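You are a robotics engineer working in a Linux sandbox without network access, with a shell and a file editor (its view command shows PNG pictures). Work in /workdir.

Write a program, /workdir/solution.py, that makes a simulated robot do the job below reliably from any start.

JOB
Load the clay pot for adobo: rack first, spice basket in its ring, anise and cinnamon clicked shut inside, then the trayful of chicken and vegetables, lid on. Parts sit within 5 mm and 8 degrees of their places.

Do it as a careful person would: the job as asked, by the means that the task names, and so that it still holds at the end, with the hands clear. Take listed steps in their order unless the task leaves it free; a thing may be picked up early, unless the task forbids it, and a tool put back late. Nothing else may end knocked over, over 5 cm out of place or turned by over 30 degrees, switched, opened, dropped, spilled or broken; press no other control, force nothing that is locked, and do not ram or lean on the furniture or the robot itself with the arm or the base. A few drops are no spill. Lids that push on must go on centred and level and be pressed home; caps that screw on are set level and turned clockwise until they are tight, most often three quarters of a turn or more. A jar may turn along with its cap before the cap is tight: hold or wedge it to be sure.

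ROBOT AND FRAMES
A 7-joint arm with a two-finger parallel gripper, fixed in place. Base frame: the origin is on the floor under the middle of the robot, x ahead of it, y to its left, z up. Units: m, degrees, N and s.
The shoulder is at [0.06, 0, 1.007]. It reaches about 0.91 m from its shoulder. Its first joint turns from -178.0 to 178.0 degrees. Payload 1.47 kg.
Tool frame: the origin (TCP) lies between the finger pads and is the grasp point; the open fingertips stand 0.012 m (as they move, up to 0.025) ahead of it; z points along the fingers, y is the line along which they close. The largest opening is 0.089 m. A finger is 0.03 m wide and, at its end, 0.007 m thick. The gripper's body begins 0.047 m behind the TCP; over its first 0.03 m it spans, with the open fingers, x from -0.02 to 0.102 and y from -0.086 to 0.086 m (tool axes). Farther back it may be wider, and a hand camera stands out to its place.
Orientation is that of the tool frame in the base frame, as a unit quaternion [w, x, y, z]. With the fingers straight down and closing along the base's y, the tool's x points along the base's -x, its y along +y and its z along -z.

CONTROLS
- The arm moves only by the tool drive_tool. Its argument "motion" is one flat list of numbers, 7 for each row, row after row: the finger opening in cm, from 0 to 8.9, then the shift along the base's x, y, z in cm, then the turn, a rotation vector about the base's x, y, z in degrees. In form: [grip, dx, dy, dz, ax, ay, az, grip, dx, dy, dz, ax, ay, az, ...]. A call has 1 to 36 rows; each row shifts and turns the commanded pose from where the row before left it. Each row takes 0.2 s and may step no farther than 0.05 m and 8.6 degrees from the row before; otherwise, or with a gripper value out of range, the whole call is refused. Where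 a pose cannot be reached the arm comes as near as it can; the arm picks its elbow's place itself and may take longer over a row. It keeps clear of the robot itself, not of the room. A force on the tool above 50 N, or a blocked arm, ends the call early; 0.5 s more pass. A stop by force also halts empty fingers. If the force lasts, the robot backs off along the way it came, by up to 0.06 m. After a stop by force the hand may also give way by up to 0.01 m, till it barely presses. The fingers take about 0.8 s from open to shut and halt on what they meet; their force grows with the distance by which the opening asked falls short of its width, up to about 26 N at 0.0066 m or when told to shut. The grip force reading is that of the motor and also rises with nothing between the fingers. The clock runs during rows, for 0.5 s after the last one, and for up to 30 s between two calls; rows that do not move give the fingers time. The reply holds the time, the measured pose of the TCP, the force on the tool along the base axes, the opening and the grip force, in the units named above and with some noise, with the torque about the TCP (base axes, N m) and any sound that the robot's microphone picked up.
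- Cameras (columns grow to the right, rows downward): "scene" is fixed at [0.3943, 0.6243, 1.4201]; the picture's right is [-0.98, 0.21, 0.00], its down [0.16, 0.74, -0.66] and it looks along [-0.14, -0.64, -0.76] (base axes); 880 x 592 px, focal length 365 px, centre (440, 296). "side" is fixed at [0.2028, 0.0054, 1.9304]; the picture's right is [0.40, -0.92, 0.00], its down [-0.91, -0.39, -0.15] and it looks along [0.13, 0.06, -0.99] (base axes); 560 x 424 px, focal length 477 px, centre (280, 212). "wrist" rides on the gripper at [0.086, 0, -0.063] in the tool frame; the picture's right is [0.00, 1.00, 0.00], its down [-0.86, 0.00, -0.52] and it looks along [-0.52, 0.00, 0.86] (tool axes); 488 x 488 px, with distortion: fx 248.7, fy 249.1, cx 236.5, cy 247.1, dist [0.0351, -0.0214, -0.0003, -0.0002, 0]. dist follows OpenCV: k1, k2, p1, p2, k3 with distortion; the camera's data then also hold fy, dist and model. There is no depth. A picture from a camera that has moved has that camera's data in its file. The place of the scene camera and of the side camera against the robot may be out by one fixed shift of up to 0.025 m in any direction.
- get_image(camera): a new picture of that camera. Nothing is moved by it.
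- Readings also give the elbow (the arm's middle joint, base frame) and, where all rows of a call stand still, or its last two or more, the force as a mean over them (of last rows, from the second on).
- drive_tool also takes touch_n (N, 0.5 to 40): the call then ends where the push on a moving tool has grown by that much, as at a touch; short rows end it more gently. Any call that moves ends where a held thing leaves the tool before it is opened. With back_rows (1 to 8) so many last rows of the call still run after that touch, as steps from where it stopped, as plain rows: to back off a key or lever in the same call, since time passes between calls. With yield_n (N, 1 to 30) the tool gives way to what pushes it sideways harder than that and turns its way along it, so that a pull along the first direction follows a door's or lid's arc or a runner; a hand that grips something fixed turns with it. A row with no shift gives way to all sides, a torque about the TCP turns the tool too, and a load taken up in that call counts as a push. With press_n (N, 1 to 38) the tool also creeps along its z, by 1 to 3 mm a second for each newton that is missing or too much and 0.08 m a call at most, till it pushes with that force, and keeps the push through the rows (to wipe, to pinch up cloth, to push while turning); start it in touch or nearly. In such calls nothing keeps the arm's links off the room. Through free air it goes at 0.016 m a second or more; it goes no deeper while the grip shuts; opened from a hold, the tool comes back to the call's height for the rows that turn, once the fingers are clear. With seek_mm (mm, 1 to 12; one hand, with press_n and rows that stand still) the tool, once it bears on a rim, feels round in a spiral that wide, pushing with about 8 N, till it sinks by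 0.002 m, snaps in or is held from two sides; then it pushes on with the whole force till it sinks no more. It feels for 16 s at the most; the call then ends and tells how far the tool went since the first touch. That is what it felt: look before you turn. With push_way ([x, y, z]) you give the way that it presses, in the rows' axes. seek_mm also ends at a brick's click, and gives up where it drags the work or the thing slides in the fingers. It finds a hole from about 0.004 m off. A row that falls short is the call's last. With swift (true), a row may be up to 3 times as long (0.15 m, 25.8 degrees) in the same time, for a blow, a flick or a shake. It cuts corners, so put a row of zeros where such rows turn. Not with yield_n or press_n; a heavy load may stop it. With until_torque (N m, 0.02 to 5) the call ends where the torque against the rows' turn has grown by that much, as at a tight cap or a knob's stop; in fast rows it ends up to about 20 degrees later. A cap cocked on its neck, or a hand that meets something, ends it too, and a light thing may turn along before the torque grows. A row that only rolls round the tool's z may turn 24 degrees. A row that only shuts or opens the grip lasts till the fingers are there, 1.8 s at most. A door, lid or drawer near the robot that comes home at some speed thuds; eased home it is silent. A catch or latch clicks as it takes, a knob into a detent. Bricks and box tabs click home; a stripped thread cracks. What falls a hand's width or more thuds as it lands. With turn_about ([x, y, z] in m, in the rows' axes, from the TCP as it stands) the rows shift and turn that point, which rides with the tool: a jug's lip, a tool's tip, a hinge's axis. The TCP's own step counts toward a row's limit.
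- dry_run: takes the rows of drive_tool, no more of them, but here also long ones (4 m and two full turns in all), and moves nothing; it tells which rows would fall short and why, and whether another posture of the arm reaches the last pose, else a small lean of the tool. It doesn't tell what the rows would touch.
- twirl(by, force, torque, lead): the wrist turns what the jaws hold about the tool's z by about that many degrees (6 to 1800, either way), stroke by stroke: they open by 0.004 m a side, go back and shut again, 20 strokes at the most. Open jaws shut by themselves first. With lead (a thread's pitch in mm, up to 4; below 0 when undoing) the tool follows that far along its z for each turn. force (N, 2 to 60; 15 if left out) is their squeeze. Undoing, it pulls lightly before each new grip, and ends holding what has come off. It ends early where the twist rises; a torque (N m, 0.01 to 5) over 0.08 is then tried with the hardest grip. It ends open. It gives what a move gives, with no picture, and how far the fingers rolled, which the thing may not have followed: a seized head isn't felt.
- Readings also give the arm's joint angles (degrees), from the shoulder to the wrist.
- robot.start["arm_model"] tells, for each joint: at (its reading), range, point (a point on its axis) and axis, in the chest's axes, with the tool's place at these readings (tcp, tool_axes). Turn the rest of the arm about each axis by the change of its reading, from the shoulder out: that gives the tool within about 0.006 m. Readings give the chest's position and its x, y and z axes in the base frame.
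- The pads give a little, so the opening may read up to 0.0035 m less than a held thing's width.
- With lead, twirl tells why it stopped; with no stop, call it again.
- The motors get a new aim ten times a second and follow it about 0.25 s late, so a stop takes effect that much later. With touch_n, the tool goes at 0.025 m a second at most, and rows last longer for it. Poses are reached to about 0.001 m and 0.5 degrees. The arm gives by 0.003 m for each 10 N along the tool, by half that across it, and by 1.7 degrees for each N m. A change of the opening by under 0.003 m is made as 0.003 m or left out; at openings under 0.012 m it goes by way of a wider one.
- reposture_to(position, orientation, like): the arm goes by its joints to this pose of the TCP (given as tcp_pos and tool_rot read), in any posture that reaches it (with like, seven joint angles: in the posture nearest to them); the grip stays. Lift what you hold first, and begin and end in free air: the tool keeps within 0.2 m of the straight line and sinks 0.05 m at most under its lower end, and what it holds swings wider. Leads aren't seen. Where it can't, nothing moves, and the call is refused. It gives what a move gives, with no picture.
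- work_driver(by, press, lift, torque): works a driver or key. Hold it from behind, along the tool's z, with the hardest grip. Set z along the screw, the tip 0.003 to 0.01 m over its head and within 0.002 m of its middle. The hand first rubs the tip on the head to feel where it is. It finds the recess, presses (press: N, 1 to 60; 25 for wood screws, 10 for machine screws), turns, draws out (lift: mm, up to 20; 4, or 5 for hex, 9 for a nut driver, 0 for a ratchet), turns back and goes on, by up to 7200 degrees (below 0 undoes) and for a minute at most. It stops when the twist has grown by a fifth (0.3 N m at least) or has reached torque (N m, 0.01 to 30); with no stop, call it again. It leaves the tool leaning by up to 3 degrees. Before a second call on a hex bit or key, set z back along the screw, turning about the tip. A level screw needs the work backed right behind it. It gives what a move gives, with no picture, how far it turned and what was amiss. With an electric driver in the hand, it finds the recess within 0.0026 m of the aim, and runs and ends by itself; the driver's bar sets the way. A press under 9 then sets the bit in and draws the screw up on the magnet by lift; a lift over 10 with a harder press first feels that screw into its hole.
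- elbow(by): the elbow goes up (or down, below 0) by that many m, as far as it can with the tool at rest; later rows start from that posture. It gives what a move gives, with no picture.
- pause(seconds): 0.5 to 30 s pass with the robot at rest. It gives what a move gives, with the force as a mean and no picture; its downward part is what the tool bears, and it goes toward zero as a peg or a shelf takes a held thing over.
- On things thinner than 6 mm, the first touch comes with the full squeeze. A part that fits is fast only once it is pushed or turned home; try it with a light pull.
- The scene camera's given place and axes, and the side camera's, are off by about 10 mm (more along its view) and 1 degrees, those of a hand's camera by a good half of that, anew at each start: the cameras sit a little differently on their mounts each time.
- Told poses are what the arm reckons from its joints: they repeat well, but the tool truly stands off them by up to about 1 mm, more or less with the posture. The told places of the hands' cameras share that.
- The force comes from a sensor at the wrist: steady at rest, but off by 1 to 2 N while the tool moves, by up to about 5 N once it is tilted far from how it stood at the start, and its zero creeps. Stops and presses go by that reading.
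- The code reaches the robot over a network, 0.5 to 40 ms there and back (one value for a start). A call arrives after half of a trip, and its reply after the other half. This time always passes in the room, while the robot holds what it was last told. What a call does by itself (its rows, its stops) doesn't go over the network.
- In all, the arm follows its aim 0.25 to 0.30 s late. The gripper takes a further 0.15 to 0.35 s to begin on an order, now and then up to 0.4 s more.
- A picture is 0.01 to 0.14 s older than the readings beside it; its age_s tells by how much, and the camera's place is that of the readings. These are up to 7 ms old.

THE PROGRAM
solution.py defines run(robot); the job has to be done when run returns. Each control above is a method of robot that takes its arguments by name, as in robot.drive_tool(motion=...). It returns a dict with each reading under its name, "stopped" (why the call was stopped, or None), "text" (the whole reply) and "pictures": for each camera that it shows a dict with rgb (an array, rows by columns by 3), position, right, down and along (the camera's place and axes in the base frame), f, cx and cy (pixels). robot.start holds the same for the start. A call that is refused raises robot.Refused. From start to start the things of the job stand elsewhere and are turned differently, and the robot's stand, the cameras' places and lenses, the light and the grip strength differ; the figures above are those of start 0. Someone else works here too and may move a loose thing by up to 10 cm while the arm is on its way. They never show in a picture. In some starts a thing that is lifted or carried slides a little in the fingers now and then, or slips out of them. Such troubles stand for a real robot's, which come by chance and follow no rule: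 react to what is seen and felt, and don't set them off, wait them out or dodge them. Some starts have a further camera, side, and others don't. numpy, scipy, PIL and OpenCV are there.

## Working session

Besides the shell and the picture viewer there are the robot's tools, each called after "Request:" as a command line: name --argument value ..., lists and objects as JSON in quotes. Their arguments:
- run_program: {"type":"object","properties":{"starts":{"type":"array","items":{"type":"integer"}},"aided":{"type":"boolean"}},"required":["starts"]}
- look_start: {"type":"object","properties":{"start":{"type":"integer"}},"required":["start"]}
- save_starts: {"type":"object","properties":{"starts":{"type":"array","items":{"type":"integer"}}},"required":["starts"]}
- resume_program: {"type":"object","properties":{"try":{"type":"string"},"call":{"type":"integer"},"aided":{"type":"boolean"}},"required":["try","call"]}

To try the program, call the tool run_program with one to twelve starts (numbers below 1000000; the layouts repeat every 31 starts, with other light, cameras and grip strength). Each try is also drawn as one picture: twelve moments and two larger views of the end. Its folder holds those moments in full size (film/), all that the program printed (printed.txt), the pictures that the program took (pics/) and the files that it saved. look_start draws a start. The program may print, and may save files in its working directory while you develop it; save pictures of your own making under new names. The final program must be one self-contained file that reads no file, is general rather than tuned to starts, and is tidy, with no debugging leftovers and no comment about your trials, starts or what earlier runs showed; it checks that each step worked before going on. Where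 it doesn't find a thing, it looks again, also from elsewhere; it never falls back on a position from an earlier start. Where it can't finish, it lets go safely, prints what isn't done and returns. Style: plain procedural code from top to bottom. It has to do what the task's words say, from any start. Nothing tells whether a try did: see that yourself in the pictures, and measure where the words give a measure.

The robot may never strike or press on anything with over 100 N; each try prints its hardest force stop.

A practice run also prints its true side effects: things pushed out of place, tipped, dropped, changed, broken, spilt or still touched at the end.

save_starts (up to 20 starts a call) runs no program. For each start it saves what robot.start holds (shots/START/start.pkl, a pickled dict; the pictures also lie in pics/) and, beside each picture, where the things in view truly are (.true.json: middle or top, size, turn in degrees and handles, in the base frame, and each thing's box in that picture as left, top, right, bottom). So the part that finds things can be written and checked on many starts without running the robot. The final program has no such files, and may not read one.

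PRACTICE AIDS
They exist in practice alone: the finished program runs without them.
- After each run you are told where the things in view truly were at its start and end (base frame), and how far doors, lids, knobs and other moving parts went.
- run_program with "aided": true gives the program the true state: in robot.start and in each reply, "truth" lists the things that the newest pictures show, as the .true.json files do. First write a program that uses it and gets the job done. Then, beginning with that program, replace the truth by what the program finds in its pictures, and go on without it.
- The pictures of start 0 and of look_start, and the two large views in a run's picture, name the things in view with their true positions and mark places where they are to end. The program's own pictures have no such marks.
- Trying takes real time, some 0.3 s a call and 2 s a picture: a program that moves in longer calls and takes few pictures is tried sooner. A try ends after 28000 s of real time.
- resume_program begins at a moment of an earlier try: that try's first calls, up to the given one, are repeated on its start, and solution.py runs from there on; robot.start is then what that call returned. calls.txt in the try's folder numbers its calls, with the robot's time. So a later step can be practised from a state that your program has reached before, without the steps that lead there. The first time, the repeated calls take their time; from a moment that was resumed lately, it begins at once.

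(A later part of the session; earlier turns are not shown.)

```bash
cd /workdir && sed -n 1,520p main.py
```

```text
"""Load the clay pot for adobo, guided by the wrist camera and the wrist's force sensor.

Lengths are in m, angles in degrees. Levels are heights above the table. The hand's attitude is a
heading (the side on which its camera stands) and a lean of the fingers toward that side.
"""

from itertools import combinations
from types import SimpleNamespace as Record

import cv2
import numpy as np
from scipy.optimize import least_squares
from scipy.spatial.transform import Rotation

SHOULDER = np.array([0.06, 0.0])
UP = np.array([0.0, 0.0, 1.0])
WIDE_OPEN = 0.089
TABLE = 0.74
TRAY_FLOOR, POT_FLOOR, RACK_TOP, CARRY_LEVEL, TRAVEL_LEVEL = 0.004, 0.008, 0.015, 0.103, 0.18
CARD_HALF_WIDTH, CARD_HEIGHT, CARD_SLOPE, WALL_BEHIND_CARD = 0.21, 0.266, 0.558, 0.196

# Round parts are known by their circles: (radius, height above the foot).
CIRCLES = {
    "pot": [(0.1005, 0.008), (0.1155, 0.072), (0.1255, 0.082), (0.130, 0.082)],
    "rack": [(0.096, 0.006), (0.031, 0.0245)],
    "rack edge": [(0.096, 0.006)],
    "basket": [(0.0248, 0.0375), (0.0273, 0.0375)],
    "basket lid": [(0.031, 0.0075), (0.009, 0.020), (0.0078, 0.023)],
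    "pot lid": [(0.1225, 0.004)],
}

# Other things are known by outline and colour. An outline is a row of discs (place on the long axis,
# radius), a straight breadth on either side of that axis, and its height above the foot.
OUTLINES = {
    "anise": ([(0, 0.0115)], 0, 0.002),
    "cinnamon": ([(-0.009, 0.0075), (0.009, 0.0075)], 0, 0.003),
    "drumstick": ([(-0.037, 0.006), (-0.012, 0.012), (0.008, 0.0195), (0.022, 0.021), (0.036, 0.016)], 0, 0.018),
    "shiitake": ([(0, 0.0205)], 0, 0.006),
    "onion": ([(0, 0.0215)], 0, 0.009),
    "ginger": ([(-0.011, 0.0125), (0.011, 0.0125)], 0, 0.011),
    "garlic": ([(0, 0.020)], 0, 0.019),
    "spice tray": ([(-0.104, 0.015), (0.104, 0.015)], 0.059, 0.012),
    "food tray": ([(-0.129, 0.015), (0.129, 0.015)], 0.094, 0.012),
}

# Mean and spread of log(red / green), log(blue / green) and log brightness against the surroundings.
COLOURS = {
    "anise": [((0.33, -0.4, -1.8), (0.3, 0.37, 0.6))],
    "cinnamon": [((0.49, -0.63, -0.95), (0.15, 0.25, 0.65))],
    "drumstick": [((0.13, -0.1, 0.1), (0.05, 0.13, 0.6)), ((0.33, -0.1, -0.3), (0.13, 0.13, 0.7))],
    "shiitake": [((0.3, -0.52, -0.95), (0.15, 0.33, 0.7))],
    "onion": [((0.6, 0.2, -0.7), (0.25, 0.22, 1.0))],
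    "ginger": [((0.205, -0.46, 0), (0.042, 0.12, 0.7))],
    "garlic": [((0.055, -0.14, 0.1), (0.038, 0.12, 1.0))],
    "spice tray": [((-0.01, -0.01, 0), (0.04, 0.06, 1.0))],
    "food tray": [((0.08, -0.65, 0), (0.05, 0.25, 1.0))],
}

# The score from which a match counts.
SURE = {"pot": 0.45, "rack": 0.5, "rack edge": 0.45, "basket": 0.62, "basket lid": 0.55, "pot lid": 0.55,
        "anise": 0.25, "cinnamon": 0.25, "drumstick": 0.36, "shiitake": 0.3, "onion": 0.25, "ginger": 0.33,
        "garlic": 0.22, "spice tray": 0.3, "food tray": 0.3}

# Width between the pads, opening on the way down, how far under the width to close,
# height of the fingertips above the foot, depth of pad in use, and the grasp's place on the long axis.
GRASPS = {
    "rack": (0.064, 0.089, 0.012, 0.010, 0.016, 0),
    "basket": (0.056, 0.074, 0.012, 0.022, 0.016, 0),
    "basket lid": (0.018, 0.040, 0.018, 0.0125, 0.010, 0),
    "pot lid": (0.035, 0.070, 0.035, 0.034, 0.018, 0),
    "anise": (0.026, 0.038, 0.003, 0.001, 0.008, 0),
    "cinnamon": (0.014, 0.032, 0.004, 0.001, 0.009, 0),
    "drumstick": (0.021, 0.045, 0.007, 0.004, 0.020, -0.03),
    "shiitake": (0.041, 0.060, 0.003, 0.002, 0.015, 0),
    "onion": (0.047, 0.064, 0.004, 0.002, 0.015, 0),
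    "ginger": (0.026, 0.046, 0.004, 0.002, 0.015, 0),
    "garlic": (0.041, 0.060, 0.004, 0.008, 0.020, 0),
}

# Height, then the level of the foot in the pot: for a last look, when let go, and at rest.
LEVELS = {
    "rack": (0.026, 0.030, POT_FLOOR, POT_FLOOR),
    "basket": (0.038, 0.041, RACK_TOP, RACK_TOP),
    "basket lid": (0.023, 0.060, 0.047, 0.046),
    "pot lid": (0.053, 0.090, 0.073, 0.073),
    "anise": (0.009, 0.065, 0.055, 0.019),
    "cinnamon": (0.010, 0.062, 0.047, 0.028),
    "drumstick": (0.038, 0.040, 0.016, RACK_TOP),
    "shiitake": (0.021, 0.040, 0.016, RACK_TOP),
    "onion": (0.025, 0.040, 0.016, RACK_TOP),
    "ginger": (0.019, 0.040, 0.016, RACK_TOP),
    "garlic": (0.039, 0.040, 0.016, RACK_TOP),
}

# The recipe card's steps: what, where in the pot (to the right, to the back) and pointing which way.
STEPS = [
    ("rack", (0, 0), None),
    ("basket", (0, 0), None),
    ("anise", (0, 0), None),
    ("cinnamon", (0, 0), None),
    ("basket lid", (0, 0), None),
    ("drumstick", (-0.010, 0.061), 180),
    ("drumstick", (-0.010, -0.061), 0),
    ("shiitake", (0.057, 0.042), None),
    ("shiitake", (0.060, -0.041), None),
    ("onion", (-0.068, -0.019), None),
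    ("ginger", (-0.068, 0.022), None),
    ("garlic", (0.071, 0), None),
    ("pot lid", (0, 0), None),
]
SPICES = ("anise", "cinnamon")
TRAY_LOADS = {"spice tray": ("basket lid", "basket", "cinnamon", "anise"),
              "food tray": ("drumstick", "onion", "shiitake", "garlic", "ginger")}

# All that the robot knows at the moment.
now = Record()


class Stuck(Exception):
    """The job cannot go on."""


# ---------------------------------------------------------------- geometry

def spin(degrees):
    return cv2.Rodrigues(np.radians(np.asarray(degrees, float)))[0]


def unit(degrees):
    return np.array([np.cos(np.radians(degrees)), np.sin(np.radians(degrees))])


def angle(vector):
    return np.degrees(np.arctan2(vector[1], vector[0]))


def wrap(degrees):
    return (degrees + 180) % 360 - 180


def apart(points, point):
    return np.linalg.norm(points[..., :2] - point[:2], axis=-1)


def bearing(point):
    return angle(point[:2] - SHOULDER)


def at_level(point, level):
    return np.r_[point[:2], TABLE + level]


def outline_distance(points, discs, breadth, turn):
    """Distance from an outline about the origin, below zero inside it."""
    places, radii = np.array(discs).T
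    along, across = points @ unit(turn), np.maximum(np.abs(points @ unit(turn + 90)) - breadth, 0)
    return np.hypot(along - np.clip(along, places[0], places[-1]), across) - np.interp(along, places, radii)


def discs_of(kind):
    return OUTLINES[kind][0] if kind in OUTLINES else [(0, max(CIRCLES[kind])[0])]


def distance_from(points, thing):
    breadth = OUTLINES[thing.kind][1] if thing.kind in OUTLINES else 0
    return outline_distance(points[..., :2] - thing.at, discs_of(thing.kind), breadth, thing.turn)


def first(kind):
    return next(thing for thing in now.things if thing.kind == kind)


def level_under(kind, point):
    """The level on which a thing of this kind would stand at this point."""
    if kind not in LEVELS:
        return 0
    off_centre = apart(point, now.pot)
    if off_centre < {"pot lid": 0.05, "basket lid": 0.015}.get(kind, 0.022):
        return LEVELS[kind][3]
    if off_centre < 0.12:
        return RACK_TOP if first("rack").done else POT_FLOOR
    return TRAY_FLOOR if any(distance_from(point, tray) < 0 for tray in now.trays) else 0


# ---------------------------------------------------------------- the arm and the room round it

def hand_axes(heading, lean):
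    return spin([0, 0, heading]) @ spin([0, -lean, 0]) @ np.diag([1.0, -1.0, -1.0])


def tcp():
    return np.array(now.reply["tcp_pos"])


def tool_axes():
    w, x, y, z = now.reply["tool_rot"]
    return Rotation.from_quat([x, y, z, w]).as_matrix()


def attitude():
    axes = tool_axes()
    heading = angle(axes[:, 1]) + 90
    return heading, np.degrees(np.arctan2(axes[:2, 2] @ unit(heading), -axes[2, 2]))


def arm_chain(joints):
    """The tool's place and axes, and each joint's point and axis, at these joint angles."""
    model = now.robot.start["arm_model"]
    turn, shift = np.eye(3), np.array(now.robot.start["chest position"])
    points, axes = [], []
    for axis, point, change in zip(np.array(model["axis"]), np.array(model["point"]), joints - model["at"]):
        points.append(shift + turn @ point)
        axes.append(turn @ axis)
        step = spin(axis * change)
        shift, turn = shift + turn @ (point - step @ point), turn @ step
    return shift + turn @ model["tcp"], turn @ np.array(model["tool_axes"]).T, np.array(points), np.array(axes)


def posture(point, heading, lean):
    """Joint angles for a pose with the elbow up and clear of all limits, or None."""
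    wanted = hand_axes(heading, lean)
    joints = np.array([bearing(point), 20, 0, 80, 0, 70, wrap(bearing(point) - heading)], float)
    free = [0, 1, 3, 4, 5, 6]
    for _ in range(25):
        at, turn, points, axes = arm_chain(joints)
        miss = np.r_[point - at, 0.2 * Rotation.from_matrix(wanted @ turn.T).as_rotvec()]
        if np.linalg.norm(miss) < 3e-4:
            inside = (joints > [-170, -60, -1, 31, -110, 12, -165]) & (joints < [170, 100, 1, 166, 110, 150, 165])
            return joints if inside.all() else None
        slope = np.vstack([np.cross(axes, at - points).T, 0.2 * axes.T])[:, free]
        step = np.degrees(slope.T @ np.linalg.solve(slope @ slope.T + 1e-5 * np.eye(6), miss))
        joints[free] += step * min(1, 20 / np.abs(step).max())
    return None


def finger_tip(width):
    """How far the fingertips stand ahead of the TCP."""
    return np.sqrt(0.055 ** 2 - (width / 2 - 0.008) ** 2) - 0.030


def hand_balls(width):
    """Balls (x, y, z, radius) in the tool frame that cover the hand, its camera and the wrist."""
    tip, half = finger_tip(width), width / 2
    knuckle = np.array([0.046 + 0.4 * width, -0.044 - 3.2 * width ** 2])
    root = np.array([half + 0.010, tip - 0.053])
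    balls = [(0.092, 0, -0.084, 0.021), (-0.046, 0, -0.094, 0.013), (-0.046, 0, -0.110, 0.013)]
    balls += [(0, 0, z, 0.042) for z in np.arange(-0.29, -0.14, 0.035)]
    for side in (-1, 1):
        balls += [(x, side * (half + 0.0035), tip - 0.0035, 0.0035) for x in (-0.012, 0, 0.012)]
        balls += [(x, side * (half + 0.007), tip - back, 0.007)
                  for x in (-0.008, 0.008) for back in (0.017, 0.029, 0.041)]
        balls += [(0, side * y, z, 0.008) for y, z in np.linspace(root, knuckle, 4)]
        balls += [(0, side * 0.028, -0.071, 0.024), (0, side * 0.02, -0.115, 0.033)]
    return np.array(balls)


def room_gaps(points):
    """Distances from the leaning recipe card and the wall behind it."""
    ahead = (points[..., :2] - now.card) @ unit(now.facing)
    along = (points[..., :2] - now.card) @ unit(now.facing + 90)
    level = points[..., 2] - TABLE
    face = (CARD_SLOPE * level - ahead) / np.hypot(1, CARD_SLOPE)
    card = np.max([np.abs(along) - CARD_HALF_WIDTH, face, -ahead, level - CARD_HEIGHT], axis=0)
    return np.minimum(card, WALL_BEHIND_CARD - ahead)


def pot_gaps(points):
    """Distances from the pot's wall and rim."""
    section = np.c_[apart(points, now.pot), points[:, 2] - TABLE]
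    gaps = []
    for start, end, thickness in (((0.105, 0.008), (0.121, 0.067), 0.005), ((0.128, 0.068), (0.128, 0.080), 0.003)):
        run = np.subtract(end, start)
        share = np.clip((section - start) @ run / (run @ run), 0, 1)
        gaps.append(np.linalg.norm(section - start - share[:, None] * run, axis=1) - thickness)
    return np.min(gaps, axis=0)


def thing_gaps(points, target):
    """Distances from the trays' rims and from all things but the target."""
    level = points[:, 2] - TABLE
    gaps = [np.ones(len(points))]
    gaps += [np.maximum(np.abs(distance_from(points, tray) + 0.004) - 0.005, level - 0.014) for tray in now.trays]
    for thing in now.things:
        if thing is not target and thing.at is not None and not (thing.kind == "rack" and thing.done):
            gaps.append(np.maximum(distance_from(points, thing), level - thing.level - LEVELS[thing.kind][0]))
    return np.min(gaps, axis=0)


def crowding(point, heading, lean, width, target, rises=(0, 0.015, 0.04, 0.09)):
    """A cost that is zero where the hand has room at a pose and above it."""
    balls = hand_balls(width)
    centres = point + balls[:, :3] @ hand_axes(heading, lean).T
    points, radii = np.vstack([centres + rise * UP for rise in rises]), np.tile(balls[:, 3], len(rises))
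    limits = ((room_gaps(points), 0.015, 3000), (pot_gaps(points), 0.005, 5000),
              (thing_gaps(points, target), 0.006, 2000))
    return sum(weight * max(0, margin - (gaps - radii).min()) for gaps, margin, weight in limits)


def cheapest(options):
    """Of the poses (cost, point, heading, lean), the cheapest that the arm reaches and can rise from."""
    for cost, point, heading, lean in sorted(options, key=lambda option: option[0]):
        if cost < 150 and all(posture(point + rise * UP, heading, lean) is not None for rise in (0, 0.1)):
            return point, heading, lean
    raise Stuck("there is no room for the hand")


# ---------------------------------------------------------------- motion

def send(rows, **options):
    """Run rows of shift and turn with the present opening; true if none was stopped."""
    for start in range(0, len(rows), 36):
        motion = [float(value) for row in rows[start:start + 36] for value in (100 * now.opening, *row)]
        now.reply = now.robot.drive_tool(motion=motion, **options)
        now.heard += str(now.reply.get("heard"))
        if now.reply["stopped"]:
            return False
    return True


def still(count):
    return [np.zeros(6)] * count


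def waypoints(point, heading, lean, step):
    """Poses on the straight way to a pose; the hand turns the way round that spares its last joint."""
    start, (heading0, lean0) = tcp(), attitude()
    heading0 = bearing(start) + wrap(heading0 - bearing(start))
    heading = bearing(point) + wrap(heading - bearing(point))
    count = int(max(np.linalg.norm(point - start) / step, np.hypot(heading - heading0, lean - lean0) / 7)) + 1
    poses = np.linspace([*start, heading0, lean0], [*point, heading, lean], count + 1)[1:]
    return [(pose[:3], pose[3], pose[4]) for pose in poses]


def move(point, heading=None, lean=None, step=0.03, **options):
    if heading is None:
        heading, lean = now.heading, now.lean
    now.heading, now.lean = heading, lean
    rows, before, axes = [], tcp(), tool_axes()
    for place, *turned in waypoints(point, heading, lean, step):
        turn = Rotation.from_matrix(hand_axes(*turned) @ axes.T).as_rotvec(degrees=True)
        rows.append([*(100 * (place - before)), *turn])
        before, axes = place, hand_axes(*turned)
    return send(rows + still(2), **options)


def rise_to(level):
    return tcp()[2] > TABLE + level - 0.005 or move(at_level(tcp(), level))


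def grip(opening):
    """Set the opening and wait till the fingers stand."""
    now.opening = float(np.clip(opening, 0, WIDE_OPEN))
    send(still(6))
    for _ in range(3):
        width = now.reply["width"]
        if abs(width - now.opening) < 0.001 or (send(still(2)) and abs(now.reply["width"] - width) < 0.0006):
            break
    return now.reply["width"]


def holding():
    return now.reply["width"] > now.opening + 0.0008


def swing(point, heading, lean):
    """Go by the joints, into a fresh posture, to a pose in free air or to the nearest that suits the arm."""
    for pull in (0, 0.02, -0.02, 0.04, -0.04, 0.07, -0.07, 0.1, -0.1, 0.15):
        place = point - pull * np.r_[unit(bearing(point)), 0]
        joints = posture(place, heading, lean)
        if joints is not None:
            x, y, z, w = Rotation.from_matrix(hand_axes(heading, lean)).as_quat().tolist()
            try:
                now.reply = now.robot.reposture_to(position=place.tolist(), orientation=[w, x, y, z],
                                                   like=joints.tolist())
            except now.robot.Refused:
                continue
            return move(place, heading, lean)
    return move(point, heading, lean)


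def in_lane(point):
    """The nearest point that lies well in front of the card."""
    ahead = (point[:2] - now.card) @ unit(now.facing)
    return point - max(0, ahead + 0.10) * np.r_[unit(now.facing), 0]


def travel(point, heading, lean, opening):
    """Bring the empty hand to a pose: straight if that is short and free, else along the lane."""
    rise_to(0.12)
    direct = apart(tcp(), point) < 0.15 and abs(wrap(heading - now.heading)) < 60 and all(
        crowding(*pose, max(opening, now.opening), None, rises=(0,)) < 25
        for pose in waypoints(point, heading, lean, 0.03))
    if not direct:
        rise_to(TRAVEL_LEVEL - 0.02)
        move(in_lane(at_level(tcp(), max(TRAVEL_LEVEL, tcp()[2] - TABLE))))
        if abs(wrap(bearing(point) - bearing(tcp()))) > 65:
            swing(at_level(SHOULDER + 0.36 * unit(now.facing), 0.22), now.facing, 0)
        swing(in_lane(at_level(point, max(TRAVEL_LEVEL, point[2] - TABLE))), heading, lean)
    if abs(opening - now.opening) > 0.003:
        grip(opening)
    if not move(point, heading, lean):
        raise Stuck("the hand met something on its way")


# ---------------------------------------------------------------- the wrist camera

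def look():
    picture = now.robot.get_image(camera="wrist")["pictures"]["wrist"]
    lens = np.array([[picture["f"], 0, picture["cx"]], [0, picture["fy"], picture["cy"]], [0, 0, 1.0]])
    return Record(rgb=picture["rgb"], lens=lens, dist=np.array(picture["dist"], float),
                  position=np.array(picture["position"]),
                  axes=np.array([picture["right"], picture["down"], picture["along"]]).T,
                  tcp=tcp(), tool=tool_axes(), width=now.reply["width"])


def camera_pose(view, mount):
    """The camera's true place and axes, given how it sits on its mount: a shift and a turn."""
    return view.position + view.axes @ mount[:3], view.axes @ spin(mount[3:])


def project(view, points, mount):
    position, axes = camera_pose(view, mount)
    seen = (points - position) @ axes
    flat = seen[..., :2] / np.maximum(seen[..., 2:], 1e-3)
    square = np.minimum((flat ** 2).sum(-1, keepdims=True), 2.5)
    return flat * (1 + view.dist[0] * square + view.dist[1] * square ** 2) * np.diag(view.lens)[:2] + view.lens[:2, 2]


def unhidden(view):
    """A mask of the pixels that the hand does not cover."""
    mask = np.ones(view.rgb.shape[:2], np.uint8)
    mask[-24:] = 0
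    half, tip = view.width / 2, finger_tip(view.width)
    sections = [(0.016, half - 0.001, half + 0.009, tip + 0.001), (0.016, half - 0.001, half + 0.014, tip - 0.012),
                (0.016, half - 0.002, half + 0.018, tip - 0.045), (0.018, 0.004, 0.06 + 0.8 * half, -0.055)]
    for side in (-1, 1):
        for pair in zip(sections, sections[1:]):
            corners = np.array([(way * x, side * y, z) for x, *ys, z in pair for y in ys for way in (-1, 1)])
            pixels = project(view, view.tcp + corners @ view.tool.T, now.mount)
            cv2.fillConvexPoly(mask, cv2.convexHull(pixels.round().astype(np.int32)), 0)
    return mask


def sample(view, points):
    """The picture's colours at a sheet of points, and which of them are in sight."""
    pixels = project(view, points, now.mount).astype(np.float32)
    image = cv2.remap(np.float32(view.rgb), pixels, None, cv2.INTER_CUBIC, borderMode=cv2.BORDER_REPLICATE)
    return np.maximum(image, 0), cv2.remap(unhidden(view), pixels, None, cv2.INTER_NEAREST) > 0


def matched_sight_lines(views):
    """For each two views, the lines of sight (camera axes) to the features that both show."""
    sift = cv2.SIFT_create(contrastThreshold=0.015)
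    features = []
    for view in views:
        keys, codes = sift.detectAndCompute(cv2.cvtColor(view.rgb, cv2.COLOR_RGB2GRAY), unhidden(view))
        if len(keys) > 1:
            # The detector reports places a quarter of a pixel too far right and down.
            pixels = np.array([[key.pt] for key in keys]) - 0.25
            lines = np.c_[cv2.undistortPoints(pixels, view.lens, view.dist)[:, 0], np.ones(len(keys))]
            features.append((view, lines / np.linalg.norm(lines, axis=1, keepdims=True), codes))
    pairs = []
    for (view_a, lines_a, codes_a), (view_b, lines_b, codes_b) in combinations(features, 2):
        hits = [best for best, runner_up in cv2.BFMatcher().knnMatch(codes_a, codes_b, k=2)
                if best.distance < 0.75 * runner_up.distance]
        pairs.append((view_a, lines_a[[hit.queryIdx for hit in hits]], view_b, lines_b[[hit.trainIdx for hit in hits]]))
    return pairs


def crossings(pairs, mount):
    """Where matched lines of sight come nearest, and by how many pixels they miss each other."""
    points, misses = [], []
    for view_a, lines_a, view_b, lines_b in pairs:
        (place_a, axes_a), (place_b, axes_b) = camera_pose(view_a, mount), camera_pose(view_b, mount)
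        a, b, base = lines_a @ axes_a.T, lines_b @ axes_b.T, place_b - place_a
        normal = np.cross(a, b)
        spread = np.sqrt((np.cross(base, a) ** 2 + np.cross(base, b) ** 2).sum(1)) + 1e-9
        misses.append(view_a.lens[0, 0] * (normal @ base) / spread)
        depth = (np.cross(base, b) * normal).sum(1) / ((normal ** 2).sum(1) + 1e-9)
        points.append(place_a + depth[:, None] * a)
    return np.vstack(points), np.concatenate(misses)


def fingertip_pixels(views, guesses):
    """Where the fingertips' front edges show: the fingers alone stay dark through all the views."""
    brightest = np.max([cv2.GaussianBlur(view.rgb.mean(2), (0, 0), 0.6) for view in views], axis=0)
    pixels = []
    for u, v in guesses.round().astype(int):
        patch = brightest[v - 16:v + 14, u - 18:u + 18]
        low, high = np.percentile(patch, 5), np.median(patch[:4])
        dark = np.clip((high - patch) / max(high - low, 1), 0, 1)
        row = np.argmax((dark > 0.6).sum(1) >= 7)
        if not 2 <= row < len(patch) - 2:
            return guesses
        columns = np.flatnonzero(dark[row] + dark[row + 1] > 1.1)
        pixels.append((u - 18 + columns.mean(), v - 14.5 + row - dark[row - 2:row + 2, columns].mean(1).sum()))
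    return np.array(pixels)


def calibrate(views):
    """Find how the camera sits on its mount; give the points that several views agree on."""
    pairs, mount, play = matched_sight_lines(views), np.zeros(6), np.array([0.006] * 3 + [0.8] * 3)
    for scale in (4, 1.5, 0.5):
        mount = least_squares(lambda m: np.r_[crossings(pairs, m)[1], 0.3 * m / play], mount,
                              loss="cauchy", f_scale=scale, x_scale=play).x
    good, view = np.abs(crossings(pairs, mount)[1]) < 1.5, views[0]
    tips = np.array([(0.015, side * (view.width / 2 + 0.004), finger_tip(view.width)) for side in (-1, 1)])
    tips = view.tcp + tips @ view.tool.T
    pixels = fingertip_pixels(views, project(view, tips, mount))
    now.mount = least_squares(lambda m: np.r_[crossings(pairs, m)[1][good], 0.3 * m / play,
                                              3 * (project(view, tips, m) - pixels).ravel()], mount, x_scale=play).x
    return crossings(pairs, now.mount)[0][good]


# ---------------------------------------------------------------- finding things in a picture

def square_grid(half, pixel):
    steps = np.arange(-round(half / pixel), round(half / pixel) + 1) * pixel
    return np.dstack(np.meshgrid(steps, steps))
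```

```bash
cd /workdir && sed -n 520,1000p main.py; cat harness.py
```

```text
def top_view(view, grid, level, pixel):
    """The picture laid flat on a level: colours, what is in sight, and the run of its edges."""
    image, seen = sample(view, np.dstack([grid, np.full(grid.shape[:2], TABLE + level)]))
    grain = max(1, (view.position[2] - TABLE - level) / view.lens[0, 0] / pixel)
    smooth = cv2.GaussianBlur(np.sqrt(image + 4), (0, 0), 0.8 * grain)
    dx, dy = (cv2.Sobel(smooth, cv2.CV_32F, *order) * grain / 8 for order in ((1, 0), (0, 1)))
    xx, yy, xy = (dx * dx).mean(2), (dy * dy).mean(2), (dx * dy).mean(2)
    weight = seen / (xx + yy + 0.08 ** 2)
    return image, seen, ((xx - yy) * weight, 2 * xy * weight)


def mean_under(values, weights, factor=1):
    kernel = np.float32(factor * weights / weights.sum())
    return cv2.filter2D(np.float32(values), -1, kernel, borderType=cv2.BORDER_CONSTANT)


def edge_match(edges, seen, distance):
    """For each place, how well the edges follow an outline that is given by its distances in pixels."""
    band = np.exp(-0.5 * (distance / 1.2) ** 2)
    ny, nx = np.gradient(distance)
    score = mean_under(edges[0], band, nx * nx - ny * ny) + mean_under(edges[1], band, 2 * nx * ny)
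    return score / np.maximum(mean_under(seen, band), 0.5)


def colour_match(image, seen, kind, pixel):
    logs = np.log(cv2.GaussianBlur(image, (0, 0), 1.2) * 200 / now.white + 2)
    green = logs[..., 1]
    around = cv2.medianBlur(np.uint8(40 * np.where(seen, green, np.median(green))), 2 * round(0.04 / pixel) + 1) / 40
    tones = np.dstack([logs[..., 0] - green, logs[..., 2] - green, green - around])
    return seen * np.max([np.exp(-0.5 * (((tones - mean) / spread) ** 2).sum(2)) for mean, spread in COLOURS[kind]], 0)


def circle_scores(view, kind, grid, stencil, level, pixel):
    scores = []
    for radius, height in CIRCLES[kind]:
        _, seen, edges = top_view(view, grid, level + height, pixel)
        scores.append(np.maximum(edge_match(edges, seen, (np.linalg.norm(stencil, axis=2) - radius) / pixel), 0.02))
    return [np.prod(scores, axis=0) ** (1 / len(scores))]


def outline_scores(view, kind, grid, stencil, level, pixel, turns):
    discs, breadth, height = OUTLINES[kind]
    image, seen, edges = top_view(view, grid, level + height, pixel)
    colour = colour_match(image, seen, kind, pixel)
    scores = []
    for turn in turns:
        distance = outline_distance(stencil, discs, breadth, turn) / pixel
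        inside, outside = distance < 0, (distance > 1) & (distance < 6)
        filled = mean_under(colour, inside) / np.maximum(mean_under(seen, inside), 0.8)
        scores.append(filled * (0.25 + edge_match(edges, seen, distance)) * (1 - 0.7 * mean_under(colour, outside)))
    return scores


def extent(kind):
    breadth = OUTLINES[kind][1] if kind in OUTLINES else 0
    return max(np.hypot(place, breadth) + radius for place, radius in discs_of(kind))


def match(view, kind, centre, reach, level, pixel, turns=(0,), others=()):
    """The best match for a kind within reach of a point and away from the other things."""
    stencil = square_grid(extent(kind) + 7 * pixel, pixel)
    grid = centre[:2] + square_grid(reach + max(extent(kind) + 7 * pixel, 0.05), pixel)
    if kind in CIRCLES:
        scores = np.array(circle_scores(view, kind, grid, stencil, level, pixel))
    else:
        scores = np.array(outline_scores(view, kind, grid, stencil, level, pixel, turns))
    scores *= apart(grid, centre) <= reach
    for other in others:
        scores *= distance_from(grid, other) > 0.004
    layer, row, column = np.unravel_index(scores.argmax(), scores.shape)
    near = np.s_[max(row - 3, 0):row + 4, max(column - 3, 0):column + 4]
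    weight = np.maximum(scores[layer][near] - 0.9 * scores.max(), 1e-9)
    return Record(kind=kind, at=np.tensordot(weight, grid[near], 2) / weight.sum(), turn=turns[layer],
                  level=level, score=scores.max())


def find(view, kind, centre, reach, others=()):
    """Search coarsely for a standing thing, then measure it on the level that it stands on."""
    pixel, count = 0.001 if extent(kind) < 0.06 else 0.002, len(discs_of(kind))
    turns = np.arange(0, {1: 1, 2: 180}.get(count, 360), 10)
    coarse = pixel if reach < 0.2 else 2 * pixel
    rough = match(view, kind, centre, reach, level_under(kind, centre), coarse, turns, others)
    turns = rough.turn + np.arange(-8, 9) if count > 1 else (0,)
    return match(view, kind, rough.at, 10 * pixel, level_under(kind, rough.at),
                 pixel / 2 if kind in CIRCLES else pixel, turns, others)


def best_of(matches):
    return max(matches, key=lambda found: found.score)


def is_sure(found):
    return found.score >= SURE[found.kind]


def update(thing, view, centre, reaches):
    """Look for a thing in ever wider circles round a point and note where it is; true if it was seen."""
    others = [other for other in now.things if other is not thing and other.at is not None
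              and not (other.done and other.kind in CIRCLES) and not {thing.kind, other.kind} <= set(SPICES)]
    for reach in reaches:
        found = find(view, thing.kind, centre, reach, others)
        if is_sure(found) and room_gaps(at_level(found.at, 0)) > 0:
            thing.at, thing.turn, thing.level = found.at, found.turn, found.level
            return True
    return False


# ---------------------------------------------------------------- surveying the table

def find_card(views, points):
    """Fit the leaning card to the matched points; its paper gives the white of this light."""
    level = points[:, 2] - TABLE
    points = points[(level > 0.01) & (level < CARD_HEIGHT) & (apart(points, now.pot) < 0.45)]
    fits = []
    for facing in np.arange(0, 360, 0.5):
        feet = points[:, :2] @ unit(facing) - CARD_SLOPE * (points[:, 2] - TABLE)
        support = np.exp(-0.5 * ((feet - feet[:, None]) / 0.003) ** 2).sum(0)
        fits += [(support.max(), facing, feet[support.argmax()])] if len(feet) else []
    support, now.facing, foot = max(fits, default=(0, 0, 0))
    if support < 15:
        return False
    ahead, left = unit(now.facing), unit(now.facing + 90)
    middle = now.pot + (foot - now.pot @ ahead) * ahead
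    along, level = np.meshgrid(np.arange(-0.35, 0.351, 0.002), np.arange(0.01, 0.2, 0.004))
    face = np.dstack([middle + along[..., None] * left + CARD_SLOPE * level[..., None] * ahead, TABLE + level])
    samples = [sample(view, face) for view in views]
    steps = sum((np.clip(np.log(image[:, 4:, 2] + 5) - np.log(image[:, :-4, 2] + 5), -0.3, 0.3)
                 * seen[:, 4:] * seen[:, :-4]).sum(0) for image, seen in samples)
    span = round(2 * CARD_HALF_WIDTH / 0.002)
    shift = along[0, 2 + np.argmax(steps[:-span] - steps[span:])] + CARD_HALF_WIDTH
    now.card = middle + shift * left
    paper = np.vstack([image[seen & (np.abs(along - shift) < 0.2)] for image, seen in samples])
    now.white = np.median(paper[paper.sum(1) > np.percentile(paper.sum(1), 60)], axis=0)
    return True


def find_anywhere(views, kind):
    return best_of(find(view, kind, view.position[:2], 0.5) for view in views)


def survey():
    """Look over the table from above, calibrate the camera round the pot, and find the large things."""
    high, low = [], []
    for bearings, turns in (((55, 15, -25), (0, -100, 100, 150, 40)), ((-45, -5, 35, 75), (-50, 70, -140, 20, -20))):
        for heading in bearings:
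            swing(at_level(SHOULDER + 0.46 * unit(heading), 0.39), heading, 31)
            high.append(look())
        pot = find_anywhere(high, "pot")
        if not is_sure(pot):
            continue
        now.pot = pot.at
        for turn, lean, back, level in zip(turns, (15, 10, 10, 0, 30), (0.04, 0.03, 0.03, 0.01, 0),
                                           (0.22, 0.19, 0.19, 0.19, 0.24)):
            heading = bearing(now.pot) + turn
            swing(at_level(now.pot - back * unit(heading), level), heading, lean)
            low.append(look())
        if find_card(high, calibrate(high + low)):
            break
    else:
        raise Stuck("the pot and its card were not found")
    check_pot(low[-1])
    now.trays = [tray for tray in (find_anywhere(high, kind) for kind in TRAY_LOADS) if is_sure(tray)]
    for thing in (first("rack"), first("pot lid")):
        found = find_anywhere(high, thing.kind)
        if is_sure(found):
            thing.at = found.at


def check_pot(view):
    """Measure the pot again; what lies in it goes with it if it has been shifted."""
    pot = find(view, "pot", now.pot, 0.12)
    if is_sure(pot):
        for thing in now.things:
            if thing.done and apart(pot.at, now.pot) > 0.005:
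                thing.at = thing.at + pot.at - now.pot
        now.pot = pot.at
    return is_sure(pot)


def look_at(point, distance, turn=0):
    """Take a picture of a point, from as near straight above as the arm and the room allow."""
    options = []
    for heading in bearing(point) + np.arange(-140, 141, 20):
        for lean in range(0, 56, 6):
            axes = hand_axes(heading, lean)
            place = at_level(point, 0.01) - axes @ [0.086 - 0.34 * distance, 0, 0.94 * distance - 0.063]
            cost = abs(lean - 18) + 0.2 * abs(wrap(heading - bearing(point) - turn))
            options.append((cost + 10 * crowding(place, heading, lean, WIDE_OPEN, None, rises=(0,)), place, heading, lean))
    travel(*cheapest(options), WIDE_OPEN)
    return look()


def take_stock(tray):
    """Note where each thing on a tray lies."""
    view = look_at(tray.at, 0.3)
    again = find(view, tray.kind, tray.at, 0.12)
    if is_sure(again):
        tray.at, tray.turn = again.at, again.turn
    for kind in TRAY_LOADS[tray.kind]:
        for thing in now.things:
            if thing.kind == kind and not thing.done:
                update(thing, view, tray.at, (0.11, 0.16) if kind == "ginger" else (0.16,))


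def seek(thing):
    """Look for a thing where it was last, from two sides, and then all over the table."""
    last = now.pot if thing.at is None else thing.at
    spots = [now.card + ahead * unit(now.facing) + along * unit(now.facing + 90)
             for ahead in (-0.16, 0.04) for along in (-0.5, -0.3, 0.3, 0.5)] + [now.pot]
    spots.sort(key=lambda spot: apart(spot, last))
    for spot, turn in [(last, 0), (last, 70)] + [(spot, 0) for spot in spots]:
        view = look_at(spot, 0.24 + extent(thing.kind), turn)
        if update(thing, view, spot, (0.06, 0.19)):
            return
    raise Stuck(f"the {thing.kind} was not found")


# ---------------------------------------------------------------- picking up

def pad_offset(heading, lean, width, bite):
    """From the TCP to the middle of the pads' lowest part, at the height of the lower fingertip corner."""
    x, back = np.meshgrid(np.linspace(-0.015, 0.015, 13), np.linspace(0, 0.03, 13))
    pad = np.c_[x.ravel(), np.zeros(x.size), finger_tip(width) - back.ravel()] @ hand_axes(heading, lean).T
    low = pad[:, 2].min()
    return np.r_[pad[pad[:, 2] < low + bite, :2].mean(0), low]


def grasp_point(thing, heading, lean):
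    width, _, _, tip, bite, place = GRASPS[thing.kind]
    return at_level(thing.at + place * unit(thing.turn), thing.level + tip) - pad_offset(heading, lean, width, bite)


def plan_grasp(thing, failed):
    """The pose in which to close on a thing; headings that have failed are shunned."""
    if len(discs_of(thing.kind)) > 1:
        headings = [(thing.turn + way + skew, 0.04 * skew ** 2) for way in (0, 180) for skew in range(-24, 25, 8)]
    else:
        headings = [(bearing(thing.at) + turn, 0) for turn in range(-150, 151, 10)]
    options = []
    for heading, cost in headings:
        cost += 0.02 * abs(wrap(heading - bearing(thing.at)))
        cost += sum(max(0, 30 - abs(wrap(2 * (heading - bad)) / 2)) for bad in failed)
        for lean in range(0, 52, 3):
            point = grasp_point(thing, heading, lean)
            wrist = point - 0.247 * hand_axes(heading, lean)[:, 2]
            if apart(wrist, SHOULDER) < 0.73:
                options.append((cost + lean + crowding(point, heading, lean, GRASPS[thing.kind][1], thing),
                                point, heading, lean))
    return cheapest(options)


def approach(thing, failed):
    """Bring the open fingers round a thing, looking on the way; false if it has moved or they touch down early."""
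    point, heading, lean = plan_grasp(thing, failed)
    planned, turn = thing.at, thing.turn
    travel(point + 0.10 * UP, heading, lean, GRASPS[thing.kind][1])
    for rise in (0.04, 0):
        if not update(thing, look(), thing.at, (0.012, 0.12)):
            seek(thing)
            return False
        if apart(thing.at, planned) > 0.008 or abs(wrap(2 * (thing.turn - turn))) > 24:
            return False
        point = grasp_point(thing, heading, lean)
        if not move(point + rise * UP, step=0.03 if rise else 0.004, **({} if rise else {"touch_n": 4})):
            if tcp()[2] > point[2] + 0.003:
                failed.append(heading)
                return False
            move(tcp() + 0.0007 * UP)
    return True


def close_on(thing):
    """Close no harder than the thing needs; true if something of its width is between the pads."""
    width, _, squeeze = GRASPS[thing.kind][:3]
    grip(width - squeeze)
    while now.reply["width"] - now.opening < min(squeeze, 0.006) - 0.0012 and now.opening > max(0, width - 0.012):
        grip(now.opening - 0.003)
    return holding() and abs(now.reply["width"] - width) < (0.004 if thing.kind in CIRCLES else 0.011)


def pick_up(thing):
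    failed = []
    for _ in range(7):
        if thing.at is None:
            seek(thing)
        if not approach(thing, failed):
            continue
        if close_on(thing):
            now.held, now.taken_from = thing, (tcp(), now.heading, now.lean)
            now.in_hand = (at_level(thing.at, thing.level) - tcp()) @ tool_axes() * [1, 0, 1]
            return
        failed.append(now.heading)
        grip(GRASPS[thing.kind][1])
    raise Stuck(f"the {thing.kind} could not be picked up")


# ---------------------------------------------------------------- setting down

def held_foot():
    return tcp() + tool_axes() @ now.in_hand


def tcp_for(foot, heading):
    return foot - hand_axes(heading, now.lean) @ now.in_hand


def shift(foot, heading=None, **options):
    """Bring the held thing's foot to a point; true if it got there and is still held."""
    heading = now.heading if heading is None else heading
    return move(tcp_for(foot, heading), heading, now.lean, **options) and holding()


def carry(spot, heading):
    """Lift the held thing clear of the pot's rim and bring it along the lane to a spot."""
    return (shift(at_level(held_foot(), CARRY_LEVEL)) and shift(in_lane(held_foot()))
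            and shift(in_lane(at_level(spot, CARRY_LEVEL)), heading) and shift(at_level(spot, CARRY_LEVEL)))


def measure_in_hand(view):
    """See where a round part now sits in the fingers; false if it does not show level there."""
    foot, kind = held_foot(), now.held.kind
    pixel = 0.0005 if extent(kind) < 0.06 else 0.001
    matches = [match(view, kind, foot, 0.02, foot[2] - TABLE - sag, pixel) for sag in np.arange(0, 0.013, 0.003)]
    found = best_of(matches) if best_of(matches).score > 1.1 * matches[0].score else matches[0]
    if found.score < 0.65 * SURE[kind]:
        return False
    now.in_hand = (at_level(found.at, found.level) - tcp()) @ tool_axes()
    return True


def spot_for(thing, view=None):
    """Where a thing belongs: by the pot, or by the rack's ring for the basket and all that goes with it."""
    if thing.kind not in TRAY_LOADS["spice tray"]:
        return now.pot + thing.spot[0] * unit(now.facing - 90) + thing.spot[1] * unit(now.facing)
    rack = first("rack")
    if view is not None:
        found = match(view, "rack edge", rack.at, 0.008, POT_FLOOR, 0.001)
        rack.at = found.at if is_sure(found) else rack.at
    return rack.at


def plan_release(thing):
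    """The heading and the level of the foot at which the fingers have room to let go."""
    spot, level = spot_for(thing), LEVELS[thing.kind][2]
    headings = bearing(spot) + np.arange(-160, 161, 10)
    if thing.pointing is not None:
        reversed_in_hand = abs(wrap(now.taken_from[1] - thing.turn)) > 90
        headings = now.facing - 90 + thing.pointing + 180 * reversed_in_hand + np.arange(-12, 13, 6)
    options = []
    for heading in headings:
        turning = 0.02 * abs(wrap(heading - now.heading)) if thing.pointing is None else abs(heading - headings[2])
        for drop in np.arange(0, 0.04, 0.004) if any(thing.spot) else (0,):
            point = tcp_for(at_level(spot, level + drop), heading)
            cost = crowding(point, heading, now.lean, now.reply["width"] + 0.01, thing)
            options.append((turning + min(cost, 90) + 1000 * drop, point, heading, now.lean))
    point, heading, lean = cheapest(options)
    return heading, (point + hand_axes(heading, lean) @ now.in_hand)[2] - TABLE


def press_down(force, **options):
    send(still(5), press_n=force, push_way=[0, 0, -1], **options)


def seat(thing, spot, level):
    """Lower the held thing by touch; true if it has gone home."""
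    if thing.kind not in CIRCLES:
        shift(at_level(spot, level), step=0.003, touch_n=4)
        return holding() and held_foot()[2] - TABLE < level + (0.012 if thing.kind in SPICES else 0.025)
    now.heard = ""
    touched = not shift(at_level(spot, level - 0.006), step=0.002, touch_n=4)
    if not (touched and holding()):
        return False
    if held_foot()[2] - TABLE > level + 0.003 and thing.kind != "rack":
        press_down(10, seek_mm=5)
    if thing.kind == "basket lid":
        for force in (18, 28):
            if "snap" not in now.heard and holding():
                press_down(force)
        return "snap" in now.heard
    return holding() and held_foot()[2] - TABLE < level + 0.003


def let_go(clearance):
    """Open by a little and rise clear."""
    now.held.at = held_foot()[:2]
    now.held = None
    grip(max(now.reply["width"], now.opening) + clearance)
    rise_to(0.15)


def put_back():
    """Set the held thing down where it was taken from."""
    point, heading, lean = now.taken_from
    foot = point + hand_axes(heading, lean) @ now.in_hand
    if carry(foot, heading) and shift(foot + 0.02 * UP):
        shift(foot - 0.015 * UP, step=0.003, touch_n=3)
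    let_go(0.016)


def put_in(thing):
    """Carry the held thing to its place in the pot and let go; false if it ends anywhere else."""
    heading, level = plan_release(thing)
    going = carry(spot_for(thing), heading)
    for _ in range(3):
        for next_level in (max(LEVELS[thing.kind][1], level + 0.008), None):
            if going:
                view = look()
                if next_level and thing.kind not in ("rack", "pot lid"):
                    check_pot(view)
                spot = spot_for(thing, view)
                going = thing.kind not in CIRCLES or measure_in_hand(view)
            if going:
                going = shift(np.r_[spot, held_foot()[2]])
            if going and next_level:
                going = shift(at_level(spot, next_level), touch_n=5)
        if going and seat(thing, spot, level):
            let_go(0.016 if thing.kind in CIRCLES else 0.005 if thing.kind == "cinnamon" else 0.008)
            return True
        going = going and holding() and shift(at_level(held_foot(), CARRY_LEVEL))
    if holding():
        put_back()
    else:
        let_go(0.03)
    return False


def is_in_place(thing):
    """Look into the pot, twice if need be, and tell whether the thing lies where it belongs."""
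    for turn in (None, 0, 80):
        if turn is None:
            move(at_level(thing.at - 0.05 * unit(now.heading), 0.17))
            view = look()
        else:
            view = look_at(now.pot, 0.3, turn)
        if thing.kind != "pot lid":
            check_pot(view)
        spot = spot_for(thing, view)
        found = find(view, thing.kind, spot, 0.012 if thing.kind in (*CIRCLES, *SPICES) else 0.03)
        if found.score > (1 if thing.kind in CIRCLES else 0.7) * SURE[thing.kind]:
            thing.at, thing.turn, thing.level = found.at, found.turn, found.level
            return apart(found.at, spot) < (0.004 if thing.kind in CIRCLES else 0.04)
    return False


def load(thing):
    """Do one step of the card, and do it again if the thing does not end in its place."""
    for _ in range(5):
        pick_up(thing)
        if put_in(thing):
            thing.done = is_in_place(thing)
        if thing.done:
            return
        check_pot(look_at(now.pot, 0.33))
        seek(thing)
    raise Stuck(f"the {thing.kind} would not go into its place")


# ---------------------------------------------------------------- the job

def run(robot):
    now.robot, now.reply, now.opening, now.heard = robot, robot.start, WIDE_OPEN, ""
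    now.heading, now.lean = attitude()
    now.mount, now.held, now.trays = np.zeros(6), None, []
    now.things = [Record(kind=kind, spot=spot, pointing=pointing, at=None, turn=0, level=0, done=False)
                  for kind, spot, pointing in STEPS]
    try:
        survey()
        for thing in now.things:
            for tray in now.trays:
                if thing.at is None and thing.kind in TRAY_LOADS[tray.kind]:
                    take_stock(tray)
            load(thing)
    except (Stuck, robot.Refused) as trouble:
        if now.held is not None:
            put_back()
        print(f"Stopped: {trouble}. Not done:", ", ".join(thing.kind for thing in now.things if not thing.done))
    rise_to(0.22)


# ======== development harness (not part of the final program)
import pickle as _pk, time as _tm, traceback as _tb
_F = open("notes.txt", "w"); _LOG = []; _D = [0]; _TR = {}
_N = {"rack": "braising rack", "rack edge": "braising rack", "basket": "spice basket", "anise": "large star anise", "cinnamon": "thick cinnamon quill", "basket lid": "spice basket lid",
      "drumstick": "plump drumstick", "shiitake": "large shiitake cap", "onion": "red onion half", "ginger": "ginger chunk", "garlic": "small garlic head", "pot lid": "clay pot lid", "pot": "clay pot", "spice tray": "white tray", "food tray": "yellow tray"}
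def _p(*a): print(" " * _D[0] + " ".join(str(x) for x in a), file=_F, flush=True)
def _s(x):
    if isinstance(x, Record):
        if hasattr(x, "rgb"): return "view%d" % x.n
        return "<%s %s%s%s>" % (x.kind, None if x.at is None else np.round(x.at, 4), " %d" % x.turn if x.turn else "", " s%.2f" % x.score if hasattr(x, "score") else "")
    if isinstance(x, np.ndarray): return str(np.round(x, 4)) if x.size < 8 else "arr"
    if isinstance(x, (float, np.floating)): return "%.4g" % x
    if isinstance(x, (tuple, list)): return "(" + ",".join(_s(y) for y in x[:5]) + ")" if len(x) < 7 else "(..)"
    return str(x)
def _err(f):
    T = [t for t in _TR.get("last", []) if t["name"] == _N[f.kind]]
    if not T: return ""
    t = min(T, key=lambda t: apart(np.array(t["centre"]), f.at))
    return "err %s dz %.0f tilt %s" % (np.round(1000 * (f.at - t["centre"][:2]), 1), 1000 * (TABLE + f.level - t["foot_top_z"][0]), t["tilt"])
class _Robot:
    def __init__(s, r): s.r = r; s.start = r.start; s.Refused = r.Refused
    def __getattr__(s, n):
        def call(**k):
            x = getattr(s.r, n)(**k)
            if n == "get_image": _TR["last"] = x.get("truth", [])
            if x.get("heard"): _p("HEARD", x["heard"])
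            if x["stopped"] and "changed by as much" not in x["stopped"]: _p("STOP", x["stopped"][:230])
            return x
        return call
def _wrap(name, enter):
    f = globals()[name]
    def g(*a, **k):
        if enter: _p(name.upper(), *[_s(x) for x in a]); _D[0] += 1
        try: r = f(*a, **k)
        finally:
            if enter: _D[0] -= 1
        if name == "look":
            r.n = len(_LOG); e = dict(vars(r)); e["rgb"] = cv2.imencode(".png", r.rgb)[1]; e["truth"] = _TR.get("last"); e["tag"] = " ".join(x.name for x in _tb.extract_stack()[:-1] if x.name not in ("g", "run", "_run", "load", "<module>") and "solution" in x.filename)
            e["things"] = [dict(vars(t)) for t in now.things]; e["held"] = now.held and now.held.kind; e["in_hand"] = getattr(now, "in_hand", None); _LOG.append(e)
            old = _TR.setdefault("old", {})
            for t in e["truth"] or []:
                if t["centre"][2] < 1.3 and t["name"] not in ("plump drumstick", "large shiitake cap"):
                    o = old.get(t["name"])
                    if o and np.linalg.norm(np.subtract(o, t["centre"])) > 0.008 and t["name"] != _TR.get("busy"): _p("MOVED", t["name"], o, t["centre"])
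                    old[t["name"]] = t["centre"]
            if now.held:
                _TR["busy"] = _N[now.held.kind]
                T = [t for t in e["truth"] or [] if t["name"] == _N[now.held.kind]]
                if T:
                    t = min(T, key=lambda t: np.linalg.norm(tcp() - t["centre"])); _p("view%d" % r.n, "HELD off", np.round(1000 * (np.r_[t["centre"][:2], t["foot_top_z"][0]] - held_foot()) @ hand_axes(now.heading, 0) * [1, 1, -1]), "tilt", t["tilt"])
        elif name == "move": x = now.reply; _p("move", *[_s(v) for v in a], k or "", "off", np.round(1000 * (tcp() - a[0]), 1), "F", x["force"], "w", x["width"], np.round(x["joint angles"]).astype(int), x["t"], "" if r else "STOPPED")
        elif name == "find": _p("find", _s(a[0]), _s(a[3]), _s(r), _err(r))
        elif name == "measure_in_hand": _p("in_hand", r, np.round(1000 * now.in_hand, 1), _err(Record(kind=now.held.kind, at=held_foot()[:2], level=held_foot()[2] - TABLE)))
        elif name == "spot_for":
            if len(a) > 1: _p("spot", _s(r), _err(Record(kind="rack" if a[0].kind in TRAY_LOADS["spice tray"] else "pot", at=r, level=0)))
        elif name == "press_down": _p("press", a, k, now.reply["text"].split("\n")[0], "foot %.4f" % (held_foot()[2] - TABLE), [l for l in now.reply["text"].split("\n") if "seek" in l or "felt" in l or "press" in l])
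        elif name == "seat": _p("=> seat", r, "foot %.4f" % (held_foot()[2] - TABLE))
        elif name == "calibrate": _p("mount", np.round(now.mount * [1e3, 1e3, 1e3, 1, 1, 1], 1), len(r))
        elif name == "find_card": _p("card", r, _s(now.card), now.facing, now.white, [(t["centre"], t["yaw"]) for t in _TR.get("last", []) if t["name"] == "leaflet"][:1])
        elif r is not None: _p("=>", name, *([] if enter else [_s(x) for x in a]), _s(r))
        return r
    globals()[name] = g
for _n in ("load", "approach", "put_in", "seek", "take_stock", "put_back", "is_in_place", "seat"): _wrap(_n, True)
for _n in ("look", "move", "find", "grip", "close_on", "plan_grasp", "plan_release", "measure_in_hand", "spot_for", "press_down", "calibrate", "find_card"): _wrap(_n, False)
_run = run
def run(robot):
    t = _tm.process_time()
    try: _run(_Robot(robot))
    finally:
        _p("cpu %.0f" % (_tm.process_time() - t))
        _pk.dump(dict(views=_LOG, now={k: v for k, v in vars(now).items() if k in ("mount", "white", "card", "facing", "pot", "trays")}, start={k: v for k, v in robot.start.items() if k != "pictures"}), open("log.pkl", "wb"))
```

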